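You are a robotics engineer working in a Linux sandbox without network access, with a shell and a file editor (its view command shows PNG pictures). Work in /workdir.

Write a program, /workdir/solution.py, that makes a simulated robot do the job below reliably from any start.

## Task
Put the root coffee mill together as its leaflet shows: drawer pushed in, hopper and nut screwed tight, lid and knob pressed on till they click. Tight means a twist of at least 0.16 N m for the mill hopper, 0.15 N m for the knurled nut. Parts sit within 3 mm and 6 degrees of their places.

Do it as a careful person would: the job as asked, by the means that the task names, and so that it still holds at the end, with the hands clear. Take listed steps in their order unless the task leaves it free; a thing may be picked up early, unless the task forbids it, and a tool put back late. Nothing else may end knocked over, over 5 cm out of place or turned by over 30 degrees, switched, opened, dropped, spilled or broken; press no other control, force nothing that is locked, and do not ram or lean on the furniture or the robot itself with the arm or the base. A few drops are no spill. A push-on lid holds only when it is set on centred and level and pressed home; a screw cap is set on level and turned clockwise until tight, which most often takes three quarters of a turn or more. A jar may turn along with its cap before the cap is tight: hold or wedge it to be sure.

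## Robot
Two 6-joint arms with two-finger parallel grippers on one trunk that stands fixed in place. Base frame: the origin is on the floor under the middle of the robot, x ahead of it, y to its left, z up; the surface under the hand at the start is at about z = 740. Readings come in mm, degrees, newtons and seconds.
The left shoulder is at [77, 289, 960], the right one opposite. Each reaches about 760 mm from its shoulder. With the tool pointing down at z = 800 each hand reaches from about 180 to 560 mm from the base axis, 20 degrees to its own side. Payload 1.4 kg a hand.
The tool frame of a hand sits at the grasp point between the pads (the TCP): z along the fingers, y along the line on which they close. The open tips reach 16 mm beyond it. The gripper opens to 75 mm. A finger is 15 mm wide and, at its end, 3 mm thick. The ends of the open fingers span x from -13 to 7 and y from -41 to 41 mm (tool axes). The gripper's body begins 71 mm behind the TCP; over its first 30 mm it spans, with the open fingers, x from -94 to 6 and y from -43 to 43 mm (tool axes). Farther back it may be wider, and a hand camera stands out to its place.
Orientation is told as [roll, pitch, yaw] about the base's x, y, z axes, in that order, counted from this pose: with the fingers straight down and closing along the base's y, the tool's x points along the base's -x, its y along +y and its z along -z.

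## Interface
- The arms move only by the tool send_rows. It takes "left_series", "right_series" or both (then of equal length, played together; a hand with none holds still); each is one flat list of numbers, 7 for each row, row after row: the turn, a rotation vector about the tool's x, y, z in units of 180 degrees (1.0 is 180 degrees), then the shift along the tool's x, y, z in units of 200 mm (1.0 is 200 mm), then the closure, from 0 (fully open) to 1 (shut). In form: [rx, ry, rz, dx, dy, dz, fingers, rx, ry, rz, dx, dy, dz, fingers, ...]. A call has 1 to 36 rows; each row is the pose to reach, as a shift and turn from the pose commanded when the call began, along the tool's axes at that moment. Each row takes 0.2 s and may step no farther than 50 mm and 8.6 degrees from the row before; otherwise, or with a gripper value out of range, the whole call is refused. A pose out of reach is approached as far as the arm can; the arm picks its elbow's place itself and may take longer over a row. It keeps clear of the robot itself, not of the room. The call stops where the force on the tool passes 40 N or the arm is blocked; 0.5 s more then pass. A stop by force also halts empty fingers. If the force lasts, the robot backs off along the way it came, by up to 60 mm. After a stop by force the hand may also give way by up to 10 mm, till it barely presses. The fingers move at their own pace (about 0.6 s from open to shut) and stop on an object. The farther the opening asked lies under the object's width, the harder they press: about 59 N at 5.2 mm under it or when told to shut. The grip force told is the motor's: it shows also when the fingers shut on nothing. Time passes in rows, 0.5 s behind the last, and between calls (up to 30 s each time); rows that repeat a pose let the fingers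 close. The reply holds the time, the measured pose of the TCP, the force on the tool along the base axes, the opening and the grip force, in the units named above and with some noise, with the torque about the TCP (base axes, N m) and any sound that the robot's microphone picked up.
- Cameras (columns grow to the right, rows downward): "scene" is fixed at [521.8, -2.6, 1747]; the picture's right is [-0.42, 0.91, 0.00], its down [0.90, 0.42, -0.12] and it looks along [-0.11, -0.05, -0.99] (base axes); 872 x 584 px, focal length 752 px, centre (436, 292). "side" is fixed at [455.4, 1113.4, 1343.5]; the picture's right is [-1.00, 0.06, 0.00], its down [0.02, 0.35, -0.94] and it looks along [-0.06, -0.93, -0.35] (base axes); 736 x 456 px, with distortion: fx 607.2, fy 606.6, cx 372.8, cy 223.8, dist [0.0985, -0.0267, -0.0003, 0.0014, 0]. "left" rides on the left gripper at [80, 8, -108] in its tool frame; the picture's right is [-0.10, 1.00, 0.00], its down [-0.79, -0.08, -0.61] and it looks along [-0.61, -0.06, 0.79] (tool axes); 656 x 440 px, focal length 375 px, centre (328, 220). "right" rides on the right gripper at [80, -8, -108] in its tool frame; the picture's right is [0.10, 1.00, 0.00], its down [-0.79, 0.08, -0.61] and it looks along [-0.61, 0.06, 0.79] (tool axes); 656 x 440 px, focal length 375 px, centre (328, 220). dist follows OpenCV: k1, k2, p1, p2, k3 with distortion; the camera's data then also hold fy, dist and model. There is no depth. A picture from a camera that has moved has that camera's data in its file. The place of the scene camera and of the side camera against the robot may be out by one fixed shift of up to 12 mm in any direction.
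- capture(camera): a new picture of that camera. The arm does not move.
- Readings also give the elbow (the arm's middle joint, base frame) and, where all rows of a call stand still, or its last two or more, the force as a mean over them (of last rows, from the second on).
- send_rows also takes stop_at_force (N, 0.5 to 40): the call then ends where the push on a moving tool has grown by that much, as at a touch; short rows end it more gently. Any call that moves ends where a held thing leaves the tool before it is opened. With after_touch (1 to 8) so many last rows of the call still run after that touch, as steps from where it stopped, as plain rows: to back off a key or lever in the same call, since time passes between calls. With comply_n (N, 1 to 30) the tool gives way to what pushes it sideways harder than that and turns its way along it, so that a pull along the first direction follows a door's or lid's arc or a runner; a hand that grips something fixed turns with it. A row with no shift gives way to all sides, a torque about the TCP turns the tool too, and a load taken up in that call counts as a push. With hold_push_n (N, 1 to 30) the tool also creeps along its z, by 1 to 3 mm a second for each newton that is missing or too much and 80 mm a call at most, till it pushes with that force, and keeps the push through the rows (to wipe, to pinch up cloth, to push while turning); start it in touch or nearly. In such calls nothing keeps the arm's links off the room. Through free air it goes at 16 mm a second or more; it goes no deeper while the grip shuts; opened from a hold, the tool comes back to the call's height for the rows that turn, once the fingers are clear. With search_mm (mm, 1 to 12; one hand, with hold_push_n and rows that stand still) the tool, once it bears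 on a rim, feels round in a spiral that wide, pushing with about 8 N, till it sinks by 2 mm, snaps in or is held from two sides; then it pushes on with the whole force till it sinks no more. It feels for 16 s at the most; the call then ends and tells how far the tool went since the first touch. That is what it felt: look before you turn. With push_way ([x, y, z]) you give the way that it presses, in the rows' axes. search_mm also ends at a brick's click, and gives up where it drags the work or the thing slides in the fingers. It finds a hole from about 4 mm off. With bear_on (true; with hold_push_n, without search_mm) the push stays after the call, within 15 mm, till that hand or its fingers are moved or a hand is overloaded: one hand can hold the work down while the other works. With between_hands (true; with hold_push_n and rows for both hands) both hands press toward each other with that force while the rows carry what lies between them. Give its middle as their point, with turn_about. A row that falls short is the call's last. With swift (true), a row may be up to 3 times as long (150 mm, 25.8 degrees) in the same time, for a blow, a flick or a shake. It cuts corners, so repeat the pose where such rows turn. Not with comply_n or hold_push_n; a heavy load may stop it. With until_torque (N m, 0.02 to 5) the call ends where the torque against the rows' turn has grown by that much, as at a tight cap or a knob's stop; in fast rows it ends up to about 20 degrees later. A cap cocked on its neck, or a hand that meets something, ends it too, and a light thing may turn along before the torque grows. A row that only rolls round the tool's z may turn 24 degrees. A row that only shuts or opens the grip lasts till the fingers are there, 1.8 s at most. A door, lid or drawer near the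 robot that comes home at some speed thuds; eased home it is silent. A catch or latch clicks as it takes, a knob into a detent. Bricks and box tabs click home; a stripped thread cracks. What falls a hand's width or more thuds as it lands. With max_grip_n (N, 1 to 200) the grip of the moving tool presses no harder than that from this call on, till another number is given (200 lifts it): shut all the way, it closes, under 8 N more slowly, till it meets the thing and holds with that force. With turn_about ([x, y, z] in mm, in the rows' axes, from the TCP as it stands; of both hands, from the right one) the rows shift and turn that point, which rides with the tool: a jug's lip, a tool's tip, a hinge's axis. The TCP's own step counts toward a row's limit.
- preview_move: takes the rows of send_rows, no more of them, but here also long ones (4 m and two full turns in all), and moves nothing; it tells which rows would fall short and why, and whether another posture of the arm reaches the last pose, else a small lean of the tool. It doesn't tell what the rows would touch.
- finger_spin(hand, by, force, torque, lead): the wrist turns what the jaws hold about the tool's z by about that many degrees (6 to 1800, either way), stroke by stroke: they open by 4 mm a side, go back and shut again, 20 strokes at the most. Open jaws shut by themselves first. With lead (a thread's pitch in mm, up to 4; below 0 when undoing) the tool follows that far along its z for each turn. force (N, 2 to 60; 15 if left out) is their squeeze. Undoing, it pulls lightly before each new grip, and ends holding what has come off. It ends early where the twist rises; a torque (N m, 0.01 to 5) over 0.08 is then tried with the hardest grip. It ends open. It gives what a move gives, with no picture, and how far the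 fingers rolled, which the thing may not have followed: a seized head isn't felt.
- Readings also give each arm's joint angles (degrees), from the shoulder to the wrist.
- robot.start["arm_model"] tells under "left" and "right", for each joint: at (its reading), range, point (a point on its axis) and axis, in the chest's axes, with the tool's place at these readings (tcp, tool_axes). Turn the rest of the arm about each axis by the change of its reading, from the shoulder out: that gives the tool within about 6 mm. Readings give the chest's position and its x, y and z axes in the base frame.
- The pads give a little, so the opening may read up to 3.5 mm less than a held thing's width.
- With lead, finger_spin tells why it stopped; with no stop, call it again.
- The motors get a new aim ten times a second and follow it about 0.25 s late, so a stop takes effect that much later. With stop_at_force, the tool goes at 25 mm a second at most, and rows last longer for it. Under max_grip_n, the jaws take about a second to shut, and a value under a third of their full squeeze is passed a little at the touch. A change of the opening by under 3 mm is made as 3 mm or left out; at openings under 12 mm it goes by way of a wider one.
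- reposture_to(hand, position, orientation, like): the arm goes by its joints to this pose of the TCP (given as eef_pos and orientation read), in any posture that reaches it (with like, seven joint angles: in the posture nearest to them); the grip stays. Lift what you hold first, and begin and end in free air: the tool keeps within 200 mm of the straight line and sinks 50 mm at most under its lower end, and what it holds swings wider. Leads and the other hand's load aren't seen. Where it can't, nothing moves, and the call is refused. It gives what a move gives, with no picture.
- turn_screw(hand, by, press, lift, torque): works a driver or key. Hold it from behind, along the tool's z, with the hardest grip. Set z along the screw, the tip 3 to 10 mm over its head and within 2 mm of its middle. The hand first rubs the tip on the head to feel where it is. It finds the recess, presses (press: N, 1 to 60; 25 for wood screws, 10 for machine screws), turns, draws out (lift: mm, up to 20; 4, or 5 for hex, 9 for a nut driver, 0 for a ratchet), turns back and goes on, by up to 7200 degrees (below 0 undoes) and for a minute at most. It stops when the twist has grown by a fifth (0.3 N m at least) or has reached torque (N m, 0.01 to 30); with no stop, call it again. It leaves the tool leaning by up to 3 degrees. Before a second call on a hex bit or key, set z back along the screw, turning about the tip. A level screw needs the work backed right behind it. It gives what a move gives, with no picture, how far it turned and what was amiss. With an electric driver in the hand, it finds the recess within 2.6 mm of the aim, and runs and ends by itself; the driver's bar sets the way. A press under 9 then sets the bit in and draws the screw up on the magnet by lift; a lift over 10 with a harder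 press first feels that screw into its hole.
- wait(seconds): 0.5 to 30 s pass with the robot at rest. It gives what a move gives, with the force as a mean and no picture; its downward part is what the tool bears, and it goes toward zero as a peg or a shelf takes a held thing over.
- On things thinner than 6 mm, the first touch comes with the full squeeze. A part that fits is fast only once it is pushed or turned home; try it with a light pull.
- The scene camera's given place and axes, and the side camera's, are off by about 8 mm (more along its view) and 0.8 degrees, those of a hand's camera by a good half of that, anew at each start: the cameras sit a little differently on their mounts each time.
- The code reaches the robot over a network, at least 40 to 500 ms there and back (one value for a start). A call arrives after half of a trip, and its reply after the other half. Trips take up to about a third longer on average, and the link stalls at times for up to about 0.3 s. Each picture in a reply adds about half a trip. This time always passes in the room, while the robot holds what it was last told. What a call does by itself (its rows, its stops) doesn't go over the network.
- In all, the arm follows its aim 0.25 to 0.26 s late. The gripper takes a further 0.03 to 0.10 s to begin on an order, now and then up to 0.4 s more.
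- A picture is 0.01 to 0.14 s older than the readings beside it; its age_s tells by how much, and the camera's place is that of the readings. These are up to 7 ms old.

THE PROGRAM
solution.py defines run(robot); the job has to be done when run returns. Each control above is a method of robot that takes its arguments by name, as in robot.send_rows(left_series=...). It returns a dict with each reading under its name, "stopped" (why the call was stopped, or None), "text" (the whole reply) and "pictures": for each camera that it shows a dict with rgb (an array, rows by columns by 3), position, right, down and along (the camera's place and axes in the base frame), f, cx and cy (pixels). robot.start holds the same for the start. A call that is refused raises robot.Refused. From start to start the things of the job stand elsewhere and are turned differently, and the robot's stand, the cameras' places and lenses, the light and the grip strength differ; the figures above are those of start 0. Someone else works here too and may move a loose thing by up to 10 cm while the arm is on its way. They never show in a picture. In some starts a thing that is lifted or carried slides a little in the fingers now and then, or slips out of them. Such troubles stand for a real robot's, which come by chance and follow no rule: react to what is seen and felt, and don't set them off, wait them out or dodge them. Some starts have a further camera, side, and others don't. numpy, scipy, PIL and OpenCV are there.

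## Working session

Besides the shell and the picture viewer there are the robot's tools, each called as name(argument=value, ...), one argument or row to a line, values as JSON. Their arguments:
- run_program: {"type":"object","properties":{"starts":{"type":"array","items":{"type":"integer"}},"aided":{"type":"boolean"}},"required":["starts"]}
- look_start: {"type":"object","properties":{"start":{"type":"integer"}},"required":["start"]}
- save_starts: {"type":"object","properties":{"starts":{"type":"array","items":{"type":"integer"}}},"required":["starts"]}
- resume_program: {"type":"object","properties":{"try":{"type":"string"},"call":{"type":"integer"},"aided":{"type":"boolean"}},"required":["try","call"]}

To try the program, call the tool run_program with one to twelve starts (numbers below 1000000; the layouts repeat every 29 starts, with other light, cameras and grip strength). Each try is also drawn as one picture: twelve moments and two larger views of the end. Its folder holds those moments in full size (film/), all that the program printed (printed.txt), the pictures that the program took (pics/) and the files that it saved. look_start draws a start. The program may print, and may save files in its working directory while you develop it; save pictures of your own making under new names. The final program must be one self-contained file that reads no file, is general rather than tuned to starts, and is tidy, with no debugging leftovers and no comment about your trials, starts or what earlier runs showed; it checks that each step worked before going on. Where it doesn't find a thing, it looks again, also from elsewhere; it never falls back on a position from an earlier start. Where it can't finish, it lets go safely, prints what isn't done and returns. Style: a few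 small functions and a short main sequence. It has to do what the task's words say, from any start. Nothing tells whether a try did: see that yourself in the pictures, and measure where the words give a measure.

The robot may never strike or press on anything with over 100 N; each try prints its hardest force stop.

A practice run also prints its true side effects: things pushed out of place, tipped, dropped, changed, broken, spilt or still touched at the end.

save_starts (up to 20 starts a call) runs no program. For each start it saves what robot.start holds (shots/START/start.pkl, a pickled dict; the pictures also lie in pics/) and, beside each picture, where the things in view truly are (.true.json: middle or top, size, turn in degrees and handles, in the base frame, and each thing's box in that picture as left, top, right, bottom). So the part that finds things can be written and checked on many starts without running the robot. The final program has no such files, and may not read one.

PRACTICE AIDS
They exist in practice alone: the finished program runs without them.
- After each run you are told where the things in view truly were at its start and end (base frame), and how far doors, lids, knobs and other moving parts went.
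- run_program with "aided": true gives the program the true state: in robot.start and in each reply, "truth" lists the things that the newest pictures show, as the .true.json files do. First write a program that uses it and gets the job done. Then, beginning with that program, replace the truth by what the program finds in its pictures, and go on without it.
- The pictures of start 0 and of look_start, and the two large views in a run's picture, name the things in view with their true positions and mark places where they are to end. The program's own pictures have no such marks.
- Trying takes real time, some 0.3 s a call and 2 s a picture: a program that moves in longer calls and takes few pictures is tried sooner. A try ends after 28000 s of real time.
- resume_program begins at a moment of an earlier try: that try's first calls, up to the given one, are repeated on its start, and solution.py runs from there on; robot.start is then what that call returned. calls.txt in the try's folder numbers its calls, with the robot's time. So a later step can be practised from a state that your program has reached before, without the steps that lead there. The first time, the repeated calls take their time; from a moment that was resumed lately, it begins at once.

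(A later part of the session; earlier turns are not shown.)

```bash
cd /workdir; cat dev/log.py dev/build.sh dev/show.sh dev/dry.py; ls dev runs; cat /tmp/st.py /tmp/sq.py
```

```text
import pickle as _pk, time as _time, os as _os, sys as _sys
np.set_printoptions(precision=1, suppress=True, linewidth=170)
_DBG = open('dbg.txt', 'w'); _ROBOT = []; _H = []
def dbg(*a):
    print(f'[{_ROBOT[0].n}]', *a, file=_DBG, flush=True)
class _Log:
    def __init__(s, robot):
        s._r = robot; s.start = robot.start; s.Refused = robot.Refused; s.n = 0; s.t = 0; s.wall = {}; s.t0 = _time.time()
        s._f = open('log.pkl', 'wb'); s._put('start', {}, robot.start); _ROBOT.append(s)
    def _put(s, name, kw, out):
        o = dict(out); s.last = out
        o['pictures'] = {c: {k: (v if k != 'rgb' else cv2.imencode('.jpg', np.ascontiguousarray(v[..., ::-1]), [cv2.IMWRITE_JPEG_QUALITY, 96, cv2.IMWRITE_JPEG_SAMPLING_FACTOR, cv2.IMWRITE_JPEG_SAMPLING_FACTOR_444])[1].tobytes()) for k, v in p.items()} for c, p in out.get('pictures', {}).items()}
        _pk.dump((name, kw, o), s._f); s._f.flush()
    def __getattr__(s, name):
        fn = getattr(s._r, name)
        def call(**kw):
            t0 = _time.time(); out = fn(**kw); s.wall[name] = s.wall.get(name, 0) + _time.time() - t0; s.n += 1; s._put(name, kw, out); s.t = out.get('t', s.t)
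            extra = {k: str(v)[:110] for k, v in out.items() if k not in ('text', 't', 'pictures', 'truth') and not k.startswith(('left', 'right', 'chest', 'stopped in')) and v is not None}
            extra.pop('stops so far', 0)
            if name != 'capture' and 'out of reach' in out['text']: extra['reach'] = out['text'][out['text'].index('out of reach'):][40:170]
            if name != 'capture' and extra: dbg('EVENT', extra)
            return out
        return call
_QUIET = []; _fit = fit; _FITS = open('fits.pkl', 'wb')
def fit(view, shape, guess, doubt, others=()):
    f = _fit(view, shape, guess, doubt, others)
    if _QUIET: _QUIET.append((view, shape, guess, doubt, others, f)); return f
    return _note(view, shape, guess, doubt, others, f)
def _note(view, shape, guess, doubt, others, f):
    name = next((n for n, s in SHAPES.items() if s is shape), 'fingers' if isinstance(shape, np.ndarray) else 'mill' if shape[0] is BODY[0] else 'other')
    px = [view.pixels(apply(p, e[:, :3])) if len(e) else np.zeros((0, 2)) for p in (guess, f.pose) for e in [edges_in_view(view, shape, p, others)]]
    _pk.dump(dict(n=_ROBOT[0].n, name=name, px=px, support=f.support, count=f.count, view=view.pose, guess=guess, pose=f.pose, doubt=doubt, certainty=f.certainty, others=[([(type(s).__name__, vars(s)) for s in sh if not isinstance(s, Placed)], p) for sh, p in others], placed=[(next(n for n in SHAPES if SHAPES[n] is s.shape), s.pose) for s in shape if isinstance(s, Placed)]), _FITS); _FITS.flush()
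    if not _QUIET: dbg(f'  fit {name} s={f.support:.2f} n={f.count} d={difference(f.pose, guess)}')
    return f
_held = Hands.see_held
def _sh(self, view):
    _QUIET.append(0); before = self.gripped
    try: return _held(self, view)
    finally:
        Q = _QUIET[1:]; _QUIET.clear()
        slid = max(Q[1:] or Q, key=lambda q: q[-1].support)
        _note(*(Q[0] if self.gripped is before else slid))
        if self.gripped is not before or slid[-1].support > Q[0][-1].support + 0.03: dbg('  SLID' if self.gripped is not before else '  (wide)', f'{Q[0][-1].support:.2f} {slid[-1].support:.2f}', difference(slid[-1].pose, Q[0][2]))
Hands.see_held = _sh
def _short(p): return 'None' if p is None else f'{p[:3,3]} {to_vector(inv(spin("z",yaw_of(p)))@p)[3:5]} yaw {yaw_of(p):.1f}'
def _wrap(owner, name, before=None, after=None):
    fn = owner[name] if isinstance(owner, dict) else getattr(owner, name)
    def traced(*a, **k):
        if before: before(*a, **k)
        r = fn(*a, **k)
        if after: after(r, *a, **k)
        return r
    traced.__name__ = name
    owner.__setitem__(name, traced) if isinstance(owner, dict) else setattr(owner, name, traced)
def _say(n): return lambda *a, **k: dbg(f't={_ROBOT[0].t:.0f}', n, *[x for x in a if isinstance(x, (str, int, float))])
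for _n in ('take', 'put_down', 'survey', 'recover'): _wrap(Hands, _n, _say(_n))
for _n in ('lower', 'leave', 'check', 'reach'): _wrap(globals(), _n, _say(_n))
_lag = lambda a: a.command - a.droop - a.q
_wrap(Hands, 'locate', after=lambda p, h: dbg('   AT', _short(p), 'gap', h.arm.gap, 'lag', _lag(h.arm)))
_wrap(Hands, 'see_fitted', after=lambda p, h, name, *a, **k: dbg('   SEEN', name, _short(p)))
_wrap(Planner, 'next_carry', after=lambda c, *a: dbg('CARRY', c.name, c.arm.side, c.lean, c.heading, round(c.cost, 1), HOLDS[c.name].index(c.hold), c.goal[:3, 3]))
_wrap(globals(), 'tighten', lambda h, n, s: dbg(f't={_ROBOT[0].t:.0f} tighten', s.arm.side, round(tilt_of(s.tool @ DOWN)), s.angle, round(s.cost, 1)))
def _tw(r, h, *a):
    a, g = h.arm, h.bench.guard
    if g: g.read(a.reply)
    dbg('   TWIST', r, 'T', 100 * np.array(a.reply[a.side + '_ft_torque']), 'F', a.reply[a.side + '_contact_force'], 'lag', _lag(a), 'gap', a.gap, *(('guard', _lag(g)) if g else ()))
_wrap(globals(), 'twist', after=_tw)
_follow = Arm.follow
def _f(self, path, *a, **k):
    q0 = self.q; _follow(self, path, *a, **k)
    dbg('  follow', self.side[0], int(abs(path[-1] - q0).max()), 'miss', spin('z', -self.q[0])[:3, :3] @ difference(self.pose, self.pose_at(path[-1]))[:3], '' if k.get('free', a[1] if len(a) > 1 else True) else 'contact')
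Arm.follow = _f
def _pl(r, arm, *a, **k):
    if _sys._getframe(2).f_code.co_name == 'press_on': dbg('   PRESS', _short(inv(_H[0].bench.mill) @ arm.pose @ _H[0].in_hand), 'F', arm.reply[arm.side + '_contact_force'])
    if _sys._getframe(2).f_code.co_name == 'pull_tight': dbg('   PULL', arm.twist, 'yaw', round(yaw_of(arm.pose), 1))
_wrap(Arm, 'play', after=_pl)
Trouble.__init__ = lambda s, *a: dbg('TROUBLE', *a)
_wrap(globals(), 'attempt', lambda h, step, name: (_H.append(h), save(h, f'{[s[0].__name__ + s[1] for s in STEPS].index(step.__name__ + name)}'), dbg(f't={_ROBOT[0].t:.0f} STEP', step.__name__, name)))
_run = run
def run(robot):
    try: return _run(_Log(robot))
    finally: dbg(f't={_ROBOT[0].t:.0f} END cpu', round(_time.process_time()), 'wall', round(_time.time() - _ROBOT[0].t0))
def save(h, tag):
    b = dict(vars(h.bench)); ov = b.pop('overview'); b['guard'] = None; c = h.carry
    d = dict(arms=[{k: v for k, v in vars(a).items() if k not in ('robot', 'reply')} for a in h.arms], bench=b, ov=(ov.rgb.astype(np.uint8), ov.focal, ov.centre, ov.pose),
             hands={k: v for k, v in vars(h).items() if k not in ('robot', 'arms', 'arm', 'bench', 'planner', 'carry')}, arm=h.arms.index(h.arm), n=_ROBOT[0].n,
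             carry=c and dict(vars(c), arm=h.arms.index(c.arm), hold=HOLDS[c.name].index(c.hold)))
    _pk.dump(d, open(f'ck_{tag}.pkl', 'wb'))
def load(robot, folder, tag):
    d = _pk.load(open(f'/workdir/runs/{folder}/ck_{tag}.pkl', 'rb')); h = Hands.__new__(Hands); vars(h).update(d['hands']); h.robot = robot; h.arms = []
    for s in d['arms']:
        a = Arm.__new__(Arm); vars(a).update(s); a.robot = robot; a.reply = robot.start; h.arms.append(a)
    h.bench = Bench.__new__(Bench); vars(h.bench).update(d['bench']); rgb, f, c, pose = d['ov']
    h.bench.overview = View(dict(rgb=rgb, f=f, cx=c[0] + .5, cy=c[1] + .5), pose); h.planner = Planner(h.bench, h.arms); h.arm = h.arms[d['arm']]
    c = d['carry']; h.carry = c and Carry(**dict(c, arm=h.arms[c['arm']], hold=HOLDS[c['name']][c['hold']])); _H.append(h)
    return h
#!/bin/bash
# usage: build.sh [extra files appended]
cd /workdir; cat src/[1-9]*.py > dev/sol.py; cp dev/sol.py solution.py
for f in "$@"; do cat $f >> solution.py; done
python3 -c "import ast;ast.parse(open('/workdir/solution.py').read())"
#!/bin/bash
# show.sh RUN 'from regex' [lines] ['drop regex']
sed -n "/$2/,\$p" /workdir/runs/$1/dbg.txt | grep -v "${4:- fit \| follow }" | sed 's/ gap [0-9.]* lag.*//; s/  */ /g; s/\[ /[/g; s/; the commanded pose.*//' | cut -c1-130 | head -${3:-60}
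"""dry.py starts: the planner alone through the whole job"""
from tplan import *
import os
for s in map(int,sys.argv[1:]):
    if not os.path.exists(f'/workdir/shots/{s}/bench.pkl'): continue
    b,P=bench(s); t0=time.time(); out=f'{s:2d} {b.mill[0,3]:.0f},{b.mill[1,3]:.0f},{yaw_of(b.mill):.0f}'
    for n in SHAPES:
        try:
            for k in range(10):
                c=P.next_carry(n); e=min(c.arm.joints_for(p@c.tool)[2] for p in (b.loose[c.name],c.goal))
                aside=c.goal[2,3]<TABLE+5
                if aside or c.cost>7 or e<40: out+=f' | {c.name[:4]}{"~" if aside else ""} {c.arm.side[0]}{c.lean[0]:.0f} c{c.cost:.0f} e{e:.0f}'
                if aside: b.put(c.name,c.goal)
                else: break
        except Trouble as e: out+=' | !!'+str(e)
        del b.loose[n]; b.fitted[n]=P.seat(n)
        try:
            if n=='drawer': P.drawer_push()
            if n=='hopper': P.stroke(n)
            if n=='nut': P.stroke(n); b.fitted['crank']=P.seat('crank')@spin('z',-45); P.crank_stop(); b.fitted['crank']=P.seat('crank')
        except Trouble as e: out+=' | !!'+str(e)
    print(out,f'{time.time()-t0:.0f}s',flush=True)
dev:
ba.py
build.sh
cases.py
drop.py
dry.py
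fing.py
geo.py
kin.py
lib0.py
log.py
ov.py
rd.py
refine.py
show.sh
sol.py
tdet.py
tplan.py
tq.sh
trem.py
vis.py

runs:
003_start0
004_start0
005_start0
006_start0
007_start0
008_start1
008_start12
008_start2
009_start0
010_start0
011_start0
012_start0
013_start0
013_start29
013_start58
014_start0
015_start0
016_start0
017_start0
018_start0
019_start0
020_start0
021_start29
021_start3
021_start4
022_start0
022_start3
022_start32
022_start4
022_start5
022_start6
023_start0
023_start1
023_start12
023_start2
023_start29
023_start3
023_start32
023_start4
023_start5
023_start58
023_start6
023_start7
024_start29
024_start3
025_start1
025_start29
025_start3
025_start4
026_start0
026_start1
026_start2
026_start4
026_start6
027_start0
027_start12
027_start2
027_start3
028_start0
028_start12
028_start2
028_start3
029_start1
029_start2
030_start1
030_start2
030_start4
import sys,time; sys.path.insert(0,'/workdir/dev')
from cases import *
STANCES = {'drawer': [(0, 0), (90, 0), (180, 0), (-90, 0), (0, -90)], 'crank': [(0, 0), (90, 0), (180, 13), (-90, 0)],
           'spindle': [(0, 95), (0, 78)], 'spacer': [(0, 0), (0, 45), (0, 90)]}
def ways(name):
    st=STANCES.get(name,[(0,t) for t in range(0,181,30)]); out=[]
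    for roll,dip in st:
        n=18 if name in PERIOD else max(1,round(14*np.sin(np.radians(dip))))
        out+=list(spin('z',np.arange(n)*360/n)@spin('x',roll)@spin('y',dip))
    return np.array(out)
def freedom(name,pose,place,turn):
    shape=SHAPES[name]; R=pose[:3,:3]; D=np.zeros((6,6)); D[:3,:3]=R.T@spread(place,place,place/3)@R
    D[3:,3:]=spread(turn,turn,turn if name in ('drawer','crank') else 0.01)
    F=np.eye(6); F[:3,3:]=np.cross(np.eye(3),middle_of(shape))*np.radians(1)*-1
    F[:3,3:]=-np.radians(1)*np.cross(np.eye(3),middle_of(shape)).T
    return F@D@F.T
def settled(view,shape,pose):
    mid=apply(pose,[middle_of(shape)]); z=apply(resting(shape,(0,0),pose),[middle_of(shape)])[0,2]
    return resting(shape,view.on_level(view.pixels(mid),z)[0],pose)
ims=[]
for c in cases():
    if c['name'] not in sys.argv[1:]: continue
    name,b=c['name'],c['b']; shape=SHAPES[name]; t0=time.time(); W=ways(name)
    f=search(c['ov'],shape,c['place'],100,W); sc=f'{f[0][0]:.2f} d={norm(apply(f[0][1],[middle_of(shape)])[0,:2]-c["place"][:2]):.0f} t{tilt_of(f[0][1]):.0f}' if f else '-'
    print(name,c['run'],'true',c['truth']['tilt'],'scene',sc,end=' ')
    if not c['V']: print(); continue
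    V=c['V'][0]; others=list(b.things([name,'shelf','leaflet']).values())
    f=search(V,shape,c['place'],40,W)
    if not f: print('none'); continue
    place=apply(f[0][1],[middle_of(shape)])[0]
    G=sorted([likeness(V,shape,p,10) for p in resting(shape,place,W)],key=first,reverse=True)[:24]
    R=[]
    for _,g in G:
        a=fit(V,shape,g,freedom(name,g,2.5,9),others); p=settled(V,shape,a.pose); R.append([(a.support-0.3)*a.count,p,a,likeness(V,shape,p,1)[0]])
    R=sorted(R,key=first,reverse=True)[:10]
    for r in R:
        for U in c['V'][1:2]:
            a=fit(U,shape,r[1],freedom(name,r[1],3,3),others); r+=[(a.support-0.3)*a.count,a,likeness(U,shape,a.pose,1)[0]]
    print(f'{time.time()-t0:.0f}s'); last=[]
    R=sorted(R,key=lambda r:-(r[0]+(r[4] if len(r)>4 else 0)))
    for r in R:
        if any(norm(r[1][:3,2]-l[:3,2])<0.3 and (name not in PERIOD or name=='spindle' or norm(r[1][:3,0]-l[:3,0])<0.3) for l in last) or len(last)>=3: continue
        last.append(r[1]); print(f'    t{tilt_of(r[1]):.0f} b{bearing(r[1][:3,2]):.0f} A {r[0]:.0f} s{r[2].support:.2f} l{r[3]:.2f}', f'B {r[4]:.0f} s{r[5].support:.2f} l{r[6]:.2f}' if len(r)>4 else '')
    for U,a in zip(c['V'],(R[0][2],R[0][5]) if len(R[0])>4 else (R[0][2],)):
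        im,M=crop(U,c['place'],MM[name]*1.1,170)
        for u in U.pixels(apply(a.pose,edges_in_view(U,shape,a.pose,others)[:,:3]))*M[0,0]+M[:,2]:
            if 0<=u[0]<169 and 0<=u[1]<169: im[int(round(u[1])),int(round(u[0]))]=(0,255,0)
        ims.append(im)
rd.sheet(ims,8,f'/tmp/{sys.argv[1]}.png')
import sys,time; sys.path.insert(0,'/workdir/dev')
from sol import *; import rd,ov,pickle,re
ims=[]
for run in ('026_start0','026_start1','026_start4','026_start6'):
    p='/workdir/runs/'+run; L=rd.load(p); F=ov.fits(p); d=pickle.load(open(p+'/ck_6.pkl','rb')); mill=d['bench']['mill']; fitted=d['bench']['fitted']
    ns=[int(m.group(1)) for l in open(p+'/dbg.txt') for m in [re.match(r'\[(\d+)\]\s+SEEN (spindle|burr|lid|spacer)',l)] if m]
    for n in ns:
        f=[x for x in F if x['n']==n][-1]; side=list(L[n][2]['pictures'])[0]; a=d['arms'][side=='right']
        V=HandView(L[n][2]['pictures'][side],a['mount'],L[n][2].get(side+'_finger_gap',40)); V.pose=f['view']
        pose=fitted['spindle']; top=SHAPES['spindle'][2:]; top=[Round('steel',(80,89.3),(6,6),'t')]+top[1:]
        tip=apply(pose,[(0,0,93)])[0]; S=[]
        for yaw in range(-45,45,10):
            g=fit(V,top,pose@spin('z',yaw),spread(0.7,0.7,0.7,.05,.05,5)); S.append(((g.support-.2)*g.count,wrap(yaw_of(inv(pose)@g.pose),90),g))
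        S.sort(key=first,reverse=True); other=[s for s in S if abs(wrap(s[1]-S[0][1],90))>12]
        ray=tip-V.pose[:3,3]
        print(run,n,f['name'],f'dist {norm(ray):.0f} el {np.degrees(np.arccos(-ray[2]/norm(ray))):.0f} n{S[0][2].count} best {S[0][0]:.0f} yaw {S[0][1]:.0f} | {other[0][0]:.0f} yaw {other[0][1]:.0f}')
        u=V.pixels(np.array([tip]))[0]; W=130; z=W/(30*V.focal/norm(ray)); M=np.array([[z,0,W/2-z*u[0]],[0,z,W/2-z*u[1]]]); im=cv2.warpAffine(V.rgb.astype(np.uint8),M,(W,W),flags=cv2.INTER_CUBIC)
        cv2.putText(im,str(n),(2,12),0,0.45,(255,255,0),1); ims.append(im)
rd.sheet(ims,10)
```

```bash
cd /workdir; cat dev/tplan.py dev/drop.py dev/cases.py dev/ov.py dev/rd.py; ls shots | tr '\n' ' '; ls shots/0 shots/4
```

```text
"""tplan.py starts: seat plans (drawer push, strokes, crank stop) on the saved benches"""
import sys,json,time; sys.path.insert(0,'/workdir/dev')
from sol import *; import rd,pickle,types
def bench(s):
    st=pickle.load(open(f'/workdir/shots/{s}/start.pkl','rb')); mill,leaf,T,vp=pickle.load(open(f'/workdir/shots/{s}/bench.pkl','rb'))
    b=Bench.__new__(Bench); b.mill,b.leaflet,b.loose,b.fitted,b.block,b.guard,b.overview=mill,leaf,{},{},None,None,View(st['pictures']['scene'],vp)
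    for n in T: b.put(n,T[n])
    r=types.SimpleNamespace(start=st); return b,Planner(b,[Arm(r,'left'),Arm(r,'right')])
pitch=lambda T:np.degrees(np.arccos(-T[2,2]))
if __name__=='__main__':
  for s in map(int,sys.argv[1:]):
    if not __import__('os').path.exists(f'/workdir/shots/{s}/bench.pkl'): continue
    b,P=bench(s); t0=time.time(); out=f'{s:2d} {b.mill[0,3]:.0f},{b.mill[1,3]:.0f},{yaw_of(b.mill):.0f}'
    for n in SHAPES:
        del b.loose[n]; b.fitted[n]=P.seat(n)
        try:
            if n=='drawer': a,T=P.drawer_push(); out+=f' | push {a.side[0]}{pitch(T):.0f}'
            if n in CAPS: k=P.stroke(n); out+=f' | {n} {k.arm.side[0]}{pitch(k.tool):.0f} {k.angle} c{k.cost:.1f}'
            if n=='nut':
                for turn in (0,-45):
                    b.fitted['crank']=P.seat('crank')@spin('z',turn); k,T=P.crank_stop(); q=[a for a in P.arms if a is not k.arm][0].joints_for(T)
                    out+=f' | {k.arm.side[0]}{pitch(k.tool):.0f} {k.angle} c{k.cost:.1f} B{pitch(T):.0f} at {bearing((inv(b.mill)@T)[:3,3]):.0f}'
        except Trouble as e: out+=' | '+str(e)
    print(out,f'{time.time()-t0:.0f}s',flush=True)

def _truth(robot, name):
    key = {'drawer': 'mill drawer', 'spindle': 'burr spindle', 'burr': 'ring burr', 'hopper': 'mill hopper', 'lid': 'hopper lid', 'spacer': 'spacer ring', 'crank': 'mill crank', 'nut': 'knurled nut', 'knob': 'crank knob'}[name]
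    t = robot.last.get('truth') or []; t = t['things'] if isinstance(t, dict) else t
    return next((x for x in t if x['name'] == key), None)
def _run(robot):
    h = Hands(robot); b, P = h.bench, h.planner; rnd = np.random.default_rng(int(abs(robot.start['left_eef_pos'][0]) * 10)); out = open('cases.pkl', 'wb')
    robot.capture(camera='scene'); off = (b.loose['hopper'][:3, 3] - _truth(robot, 'hopper')['centre']) * (1, 1, 0)
    for name in ('knob', 'nut', 'spindle', 'burr', 'hopper', 'lid', 'crank', 'spacer', 'drawer'):
        try:
            hold = HOLDS[name][-1] if name == 'crank' else HOLDS[name][0]; pose = b.loose[name]
            cost = P.rate_on_table(name, hold, LEANS, pose)[0] + (LEANS[:, :1] + 30) / 20
            if cost.min() > 10: continue
            a, l, k = np.unravel_index(cost.argmin(), cost.shape)
            c = Carry(0, name, h.arms[a], hold, LEANS[l], hold.headings[k], pose); h.use(c.arm); h.inspect(name)
            spots = P.free_spots(name, np.zeros((0, 3)))[:14]
            h.take(c); want = rnd.choice([70, 135, 135]) if name not in ('spindle', 'spacer') else 75; best = (np.inf,)
            mid = corners_of(SHAPES[name]); mid = (mid.min(0) + mid.max(0)) / 2
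            for sp in spots:
                for turn in range(want, 30, -15):
                    for z in (45, 70, 95, 120):
                        G = shift(*sp[0][:2, 3], TABLE + z) @ spin('z', np.arange(0, 360, 15)) @ spin('y', -turn) @ spin('z', -c.heading) @ shift(*-mid)
                        cc = P.rate_poses(G @ h.in_hand.__class__.copy(inv(h.in_hand)), hold.opening, (0, 0, 10), [])[0][a] + (want - turn) / 5 + z / 20
                        best = min(best, (cc.min(), turn, z, G[cc.argmin()]), key=lambda x: x[0])
            dbg('DROP', name, best[:3]); h.carry_to(best[3]); h.arm.set_gap(75); h.held = None; h.arm.lift(30); h.park()
            scene = robot.capture(camera='scene')['pictures']['scene']; t = _truth(robot, name); dbg('TRUTH', t)
            if t is None or t['centre'][2] < 730: continue
            ov = View(scene); place = t['centre'] + off
            case = dict(name=name, scene=robot.n, truth=t, place=place, views=[], bench={k: v for k, v in vars(b).items() if k != 'overview'})
            case = _pk.loads(_pk.dumps(case)); seen = []
            for side in (0, 55, -55):
                heading = bearing(place - SHOULDER[h.arm.side]); opts = []
                for pitch in (-20, -10, 0, 10, 20, 30):
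                    T = spin('z', heading + side) @ spin('y', -pitch) @ DOWN; T = shift(*(place - apply(T @ h.arm.mount, [190 * np.array([0, -0.2, 1])])[0])) @ T
                    if room_to_limits(h.arm.joints_for(T)) > 5 and min(b.room(T, hand_points(75, h.arm.mount)).values()) > 15 and T[2, 3] > TABLE + 60: opts.append((abs(pitch + (20 if side == 55 else 0)), T))
                if not opts: continue
                h.travel(min(opts, key=lambda o: o[0])[1]); v = h.arm.look(); h.see_mill(v)
                case['views'].append(dict(n=robot.n, pose=v.pose, mount=h.arm.mount, gap=h.arm.gap, side=h.arm.side))
            _pk.dump(case, out); out.flush()
            b.loose[name] = upright(*place[:2]); b.overview = ov
        except Trouble as e:
            print(name, e)
            try: h.recover()
            except Trouble: pass
    h.withdraw()
import sys,pickle,glob; sys.path.insert(0,'/workdir/dev')
from sol import *; import rd
def cases(pat='028*'):
    out=[]
    for p in sorted(glob.glob('/workdir/runs/'+pat)):
        L=rd.load(p); f=open(p+'/cases.pkl','rb')
        while True:
            try: c=pickle.load(f)
            except EOFError: break
            c['run']=p.split('start')[-1]; c['ov']=View(L[c['scene']][2]['pictures']['scene']); c['V']=[]
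            for v in c['views']:
                V=HandView(L[v['n']][2]['pictures'][v['side']],v['mount'],v['gap']); V.pose=v['pose']; c['V'].append(V)
            b=Bench.__new__(Bench); vars(b).update(c['bench']); b.overview=c['ov']; c['b']=b; out.append(c)
    return sorted(out,key=lambda c:list(SHAPES).index(c['name']))
def crop(V,place,mm,W=130):
    u=V.pixels(np.array([place]))[0]; z=W/(mm*V.focal/norm(place-V.pose[:3,3])); M=np.array([[z,0,W/2-z*u[0]],[0,z,W/2-z*u[1]]])
    return cv2.warpAffine(V.rgb.astype(np.uint8),M,(W,W),flags=cv2.INTER_CUBIC),M
MM=dict(drawer=130,spindle=135,crank=110,hopper=95,lid=80,burr=60,nut=45,knob=48,spacer=40)
if __name__=='__main__':
    ims=[]
    for c in cases():
        if c['name'] not in sys.argv[1:]: continue
        row=[crop(V,c['place'],MM[c['name']],170)[0] for V in [c['ov']]+c['V']]; row+=[row[0]*0]*(4-len(row))
        cv2.putText(row[0],f"{c['run']} t{c['truth']['tilt']} z{c['truth']['centre'][2]:.0f}",(2,12),0,0.45,(255,255,0),1); ims+=row
    rd.sheet(ims,8)
"""ov.py RUN n1 n2 .. | all | name : overlays of the fits; -z zoom crops"""
import sys,pickle,glob,cv2,numpy as np; sys.path.insert(0,'/workdir/dev'); import rd
def fits(p):
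    f=open(p+'/fits.pkl','rb'); F=[]
    while True:
        try: F.append(pickle.load(f))
        except EOFError: return F
if __name__=='__main__':
    a=sys.argv[1:]; opt={x[1]:x[2:] for x in a if x[0]=='-'}; a=[x for x in a if x[0]!='-']
    p=sorted(glob.glob(f'/workdir/runs/{a[0]}*'))[0]; L=rd.load(p,False); F=fits(p); ims=[]
    ns=[]
    for x in a[1:]:
        if x.isdigit(): ns.append(int(x))
        elif ':' in x: lo,hi=map(int,x.split(':')); ns+=[n for n in range(lo,min(hi+1,len(L))) if L[n][2]['pictures']]
        else: ns+=sorted({f['n'] for f in F if x in('all',f['name'])})
    z=float(opt.get('z') or 1)
    for n in ns:
        im=cv2.imdecode(np.frombuffer(list(L[n][2]['pictures'].values())[0]['rgb'],np.uint8),1); h,w=im.shape[:2]
        cx,cy=map(int,opt['c'].split(',')) if 'c' in opt else (w/2,h/2)
        W,H=(int(opt['w']),int(opt['w'])) if 'w' in opt else (656,440)
        M=np.array([[z,0,W/2-z*cx],[0,z,H/2-z*cy]]); im=cv2.warpAffine(im,M,(W,H),flags=cv2.INTER_CUBIC); k=0
        for f in F:
            if f['n']==n and f['count'] and 'n' not in opt:
                for px,col in list(zip(f['px'],((255,128,0),(0,255,0) if f['name']=='mill' else (255,0,255))))[0 if 'g' in opt else 1:]:
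                    for u in px*z+M[:,2]:
                        if 0<=u[0]<W-1 and 0<=u[1]<H-1: im[int(round(u[1])),int(round(u[0]))]=col
                k+=1; cv2.putText(im,f"{f['name']} {f['support']:.2f}",(3,14+14*k),0,0.45,(0,255,255),1)
        cv2.putText(im,str(n),(3,14),0,0.5,(255,255,255),1); ims.append(im)
    rd.sheet(ims,int(opt.get('k') or min(len(ims),3)),scale=float(opt.get('s') or 1),bgr=True)
import pickle,cv2,numpy as np,glob
np.set_printoptions(precision=2,suppress=True,linewidth=170)
def load(run,img=True):
    p=glob.glob(f'/workdir/runs/{run:03d}_*')[0] if isinstance(run,int) else run
    f=open(p+'/log.pkl','rb'); L=[]
    while True:
        try: n,kw,o=pickle.load(f)
        except EOFError: break
        for c,pc in o.get('pictures',{}).items():
            if img: pc['rgb']=np.ascontiguousarray(cv2.imdecode(np.frombuffer(pc['rgb'],np.uint8),1)[...,::-1])
        L.append((n,kw,o))
    return L
def sheet(ims,cols,path='/tmp/a.png',scale=1,bgr=False):
    h=max(i.shape[0] for i in ims); w=max(i.shape[1] for i in ims)
    rows=(len(ims)+cols-1)//cols; S=np.zeros((h*rows,w*cols,3),np.uint8)
    for k,i in enumerate(ims): S[k//cols*h:k//cols*h+i.shape[0],k%cols*w:k%cols*w+i.shape[1]]=i
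    if scale!=1: S=cv2.resize(S,None,fx=scale,fy=scale,interpolation=cv2.INTER_AREA if scale<1 else cv2.INTER_CUBIC)
    cv2.imwrite(path,S if bgr else S[...,::-1])
0 1 10 11 12 13 14 15 16 17 18 19 2 20 21 22 23 24 25 26 27 28 3 4 5 6 7 8 9 shots/0:
bench.pkl
mill.pkl
pics
start.pkl

shots/4:
mill.pkl
pics
start.pkl
```

View /workdir/start0/pics/000_scene.png

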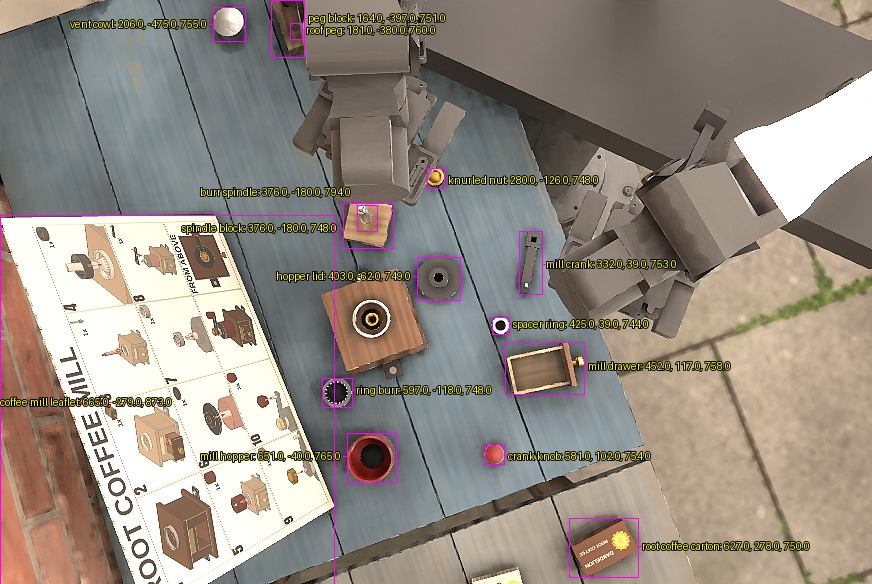

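```bash
cd /workdir; ls runs/026_start0; cat runs/026_start0/printed.txt | head -40; dev/show.sh 026_start0 'STEP press_on knob' 70
```

```text
calls.txt
ck_0.pkl
ck_1.pkl
ck_2.pkl
ck_3.pkl
ck_4.pkl
ck_5.pkl
ck_6.pkl
ck_7.pkl
ck_8.pkl
ck_9.pkl
dbg.txt
film
film.png
fits.pkl
log.pkl
pics
printed.txt
solution.py
knob: the knob is not on the mill
knob: the knob is not home
knob: the knob is not home
knob: the knob is not home
knob: the knob is not home
Not done: the knob could not be fitted
[536] t=1522 STEP press_on knob
[536] CARRY knob left [45. 0.] 345 4.5 0 [440.6 -152.8 900. ]
[541] t=1544 take
[550] t=1567 lower knob
[551] SEEN crank [-0.4 1. 152.5] [1.2 -4.3] yaw 83.7
[551] AT [-2.5 64.1 181. ] [-0.2 0.4] yaw -165.1
[552] SEEN crank [-0.5 1. 152.4] [1.7 -3. ] yaw 85.9
[552] AT [-2.2 64.2 181. ] [-0.2 0.5] yaw -165.2
[554] SEEN crank [-0.5 0.9 152.5] [2.2 -1.6] yaw 87.9
[554] AT [7.7 66.3 185.8] [-0.1 -0.2] yaw -165.5
[556] SEEN crank [-0.6 0.8 152.5] [2.6 -1.3] yaw 88.5
[556] AT [6.5 65.5 186.5] [-0. 0.] yaw -165.1
[558] SEEN crank [-0.6 0.7 152.6] [2.7 -1. ] yaw 89.0
[558] AT [7.2 64.7 184.1] [-0. -0.2] yaw -164.9
[560] SEEN crank [-0.7 0.6 152.5] [3.2 -0.8] yaw 95.3
[560] AT [-1.2 65. 179.4] [-0.9 -2.8] yaw -164.9
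[562] SEEN crank [-0.7 0.6 152.4] [2.8 -7.2] yaw 87.0
[562] AT [-9.2 63.9 178.9] [-1.6 -5.1] yaw -164.6
[564] SEEN crank None
[564] AT [5.9 62.4 185.6] [0. -0.] yaw -164.7
[566] SEEN crank None
[566] AT [4.9 63. 182.7] [0. 0.2] yaw -165.0
[568] SEEN crank [-0.9 0.9 152.2] [2.4 -5.4] yaw 90.5
[568] AT [3.7 62.3 159.2] [0.2 -0.1] yaw -164.6
[569] PRESS [14.8 61.1 149.5] [1.2 2.4] yaw -164.6 F [0.8, -1.5, 1.8]
[570] PRESS [33.8 59.9 123.4] [3.1 7.5] yaw -164.6 F [0.0, -0.1, 2.4]
[571] PRESS [13.1 61.7 137.1] [1.2 2.8] yaw -164.6 F [1.7, -2.6, -2.4]
[572] SEEN crank None
[572] AT [11.9 62.8 136.4] [1.4 2.3] yaw -164.6
[572] t=1618 leave knob
[574] EVENT {'heard': 'thud'}
[575] t=1625 check knob
[576] SEEN knob None
[578] SEEN knob None
[578] TROUBLE the knob is not on the mill
[578] t=1630 recover
[580] t=1636 survey
[583] CARRY knob right [15. 0.] 345 1.5 0 [440.6 -152.8 900. ]
[585] t=1654 take
[594] t=1677 lower knob
[595] SLID 0.50 0.64 [-2.5 -1.7 2.7 -1.6 3.6 0. ]
[595] SEEN crank [-0.9 0.8 152.7] [1.7 0.1] yaw 104.0
[595] AT [3.2 68.2 187.7] [0.7 4.6] yaw -105.1
[596] (wide) 0.66 0.71 [-0.7 -0.3 0.7 -0.3 1.1 -0. ]
[596] SEEN crank [-0.7 0.8 153. ] [1.4 0.4] yaw 104.1
[596] AT [3.2 68.5 188. ] [0.8 4.9] yaw -105.1
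[598] SEEN crank [-0.6 0.8 153. ] [1.3 0.4] yaw 104.0
[598] AT [-16.2 64. 183.1] [-0.2 -0.3] yaw -104.9
[600] SEEN crank [-0.5 0.8 153. ] [1.2 0.6] yaw 105.8
[600] AT [-18.3 61.6 179. ] [-0.6 -1.9] yaw -104.9
[602] SLID 0.51 0.73 [-3.3 -1.1 1.1 -1.2 5. -0. ]
[602] SEEN crank [-0.4 0.7 153.1] [1.2 0.6] yaw 111.1
[602] AT [-23.6 59.9 179.5] [-0.4 0.6] yaw -105.1
[604] SLID 0.61 0.69 [-2.1 -0.6 1.3 -0.6 3.5 0. ]
[604] SEEN crank [-0.4 0.7 153.2] [1.1 0.5] yaw 111.6
[604] AT [-14.8 66.7 185.7] [1.2 3.4] yaw -104.8
[606] SEEN crank [-0.4 0.8 153.2] [1. 0.2] yaw 111.4
[606] AT [-22.1 62.7 185.4] [0. -0.3] yaw -104.8
[608] SEEN crank [-0.3 0.8 153.3] [1. 0.4] yaw 111.5
[608] AT [-23.5 62.3 183.3] [0. -0.] yaw -105.1
[610] (wide) 0.74 0.78 [-0.4 -0. -0.1 -0.5 2.4 -0. ]
[610] SEEN crank [-0.4 0.7 153.2] [0.9 0.2] yaw 114.5
[610] AT [-25.6 63.8 165.1] [-0.3 0.2] yaw -105.2
[611] PRESS [-24.9 64.3 164.6] [-0.3 0.4] yaw -105.1 F [-1.2, -0.5, 2.9]
[612] PRESS [-24.5 64.7 163.5] [-0.2 0.6] yaw -105.1 F [-1.8, -0.1, 7.3]
[613] PRESS [-24.5 65.3 162.8] [-0.2 0.7] yaw -105.0 F [1.2, 0.9, 11.5]
[614] PRESS [-23.7 66.4 161.2] [-0.1 1. ] yaw -105.0 F [-0.4, 0.0, 15.4]
[615] PRESS [-22.6 67. 160.3] [-0. 1.3] yaw -104.9 F [0.4, -0.4, 19.7]
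[616] EVENT {'heard': 'snap'}
[616] PRESS [-22. 69.1 156.5] [0.1 1.9] yaw -105.0 F [-2.5, -1.5, 21.8]
```

```bash
cd /workdir; cat runs/02[2-8]*/dbg.txt | grep EVENT | sed 's/^\[[0-9]*\] //; s/[0-9.]\+/N/g' | cut -c1-150 | sort | uniq -c | sort -rn | head -20; for n in drawer other burr hopper lid spacer crank nut knob mill spindle; do echo -n "$n: "; cat runs/026*/dbg.txt | grep "fit $n " | sed 's/.*s=\([0-9.]*\) .*/\1/' | python3 -c "import sys,numpy as np; a=np.array([float(x) for x in sys.stdin]); print(len(a), np.percentile(a,[0,5,25,50,90]).round(2))"; done; python3 --version; grep -h "END\|STEP" runs/026_start1/dbg.txt
```

```text
     10 EVENT {'stopped': 'stopped in row N (left hand): the torque grew by the amount asked; the commanded pose is now the measured one'}
     10 EVENT {'heard': 'thud'}
      9 EVENT {'heard': 'snap'}
      8 EVENT {'stopped': 'stopped in row N (left hand): the arm was blocked; the commanded pose is now the measured one'}
      6 EVENT {'stopped': 'stopped in row N (right hand): the arm was blocked; the commanded pose is now the measured one'}
      4 EVENT {'stops so far': 'N, the hardest at N N'}
      3 EVENT {'stopped': 'stopped in row N (right hand): the torque grew by the amount asked; the commanded pose is now the measured one'}
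      3 EVENT {'stopped': 'stopped in row N (right hand): the torque grew by the amount asked; the commanded pose is now the measured on'}
      3 EVENT {'stopped': 'stopped in row N (right hand): the held thing left the tool; the commanded pose is now the measured one'}
      3 EVENT {'stopped': 'stopped in row N (left hand): the held thing left the tool; the commanded pose is now the measured one'}
      1 EVENT {'stopped': 'stopped in row N (right hand): the force on the tool passed its limit at N N (the readings are from after th', 'stops so far': 'N, 
      1 EVENT {'stopped': 'stopped in row N (left hand): the force on the tool passed its limit at N N (the readings are from after the '}
      1 EVENT {'reach': 'rm can: row N (row N: joint N at its end (N is at the shoulder); short by N mm and N degrees)\nright joints allow a turn about'}
drawer: 138 [0.31 0.48 0.52 0.58 0.66]
other: 36 [0.15 0.2  0.32 0.55 0.66]
burr: 57 [0.37 0.41 0.48 0.52 0.58]
hopper: 103 [0.53 0.55 0.61 0.66 0.79]
lid: 68 [0.42 0.47 0.56 0.62 0.72]
spacer: 52 [0.49 0.55 0.57 0.64 0.74]
crank: 217 [0.18 0.36 0.48 0.53 0.62]
nut: 187 [0.48 0.52 0.57 0.6  0.67]
knob: 168 [0.11 0.49 0.55 0.6  0.72]
mill: 853 [0.   0.   0.48 0.54 0.6 ]
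spindle: 32 [0.34 0.36 0.38 0.46 0.54]
Python 3.13.15
[17] t=62 STEP slide_in drawer
[76] t=239 STEP set_on spindle
[108] t=361 STEP set_on burr
[147] t=466 STEP screw_hopper hopper
[274] t=880 STEP press_on lid
[313] t=977 STEP set_on spacer
[340] t=1044 STEP set_on crank
[521] t=1576 STEP screw_nut nut
[816] t=2380 STEP aim_crank crank
[831] t=2421 STEP press_on knob
[984] t=2783 END cpu 316 wall 2980
```

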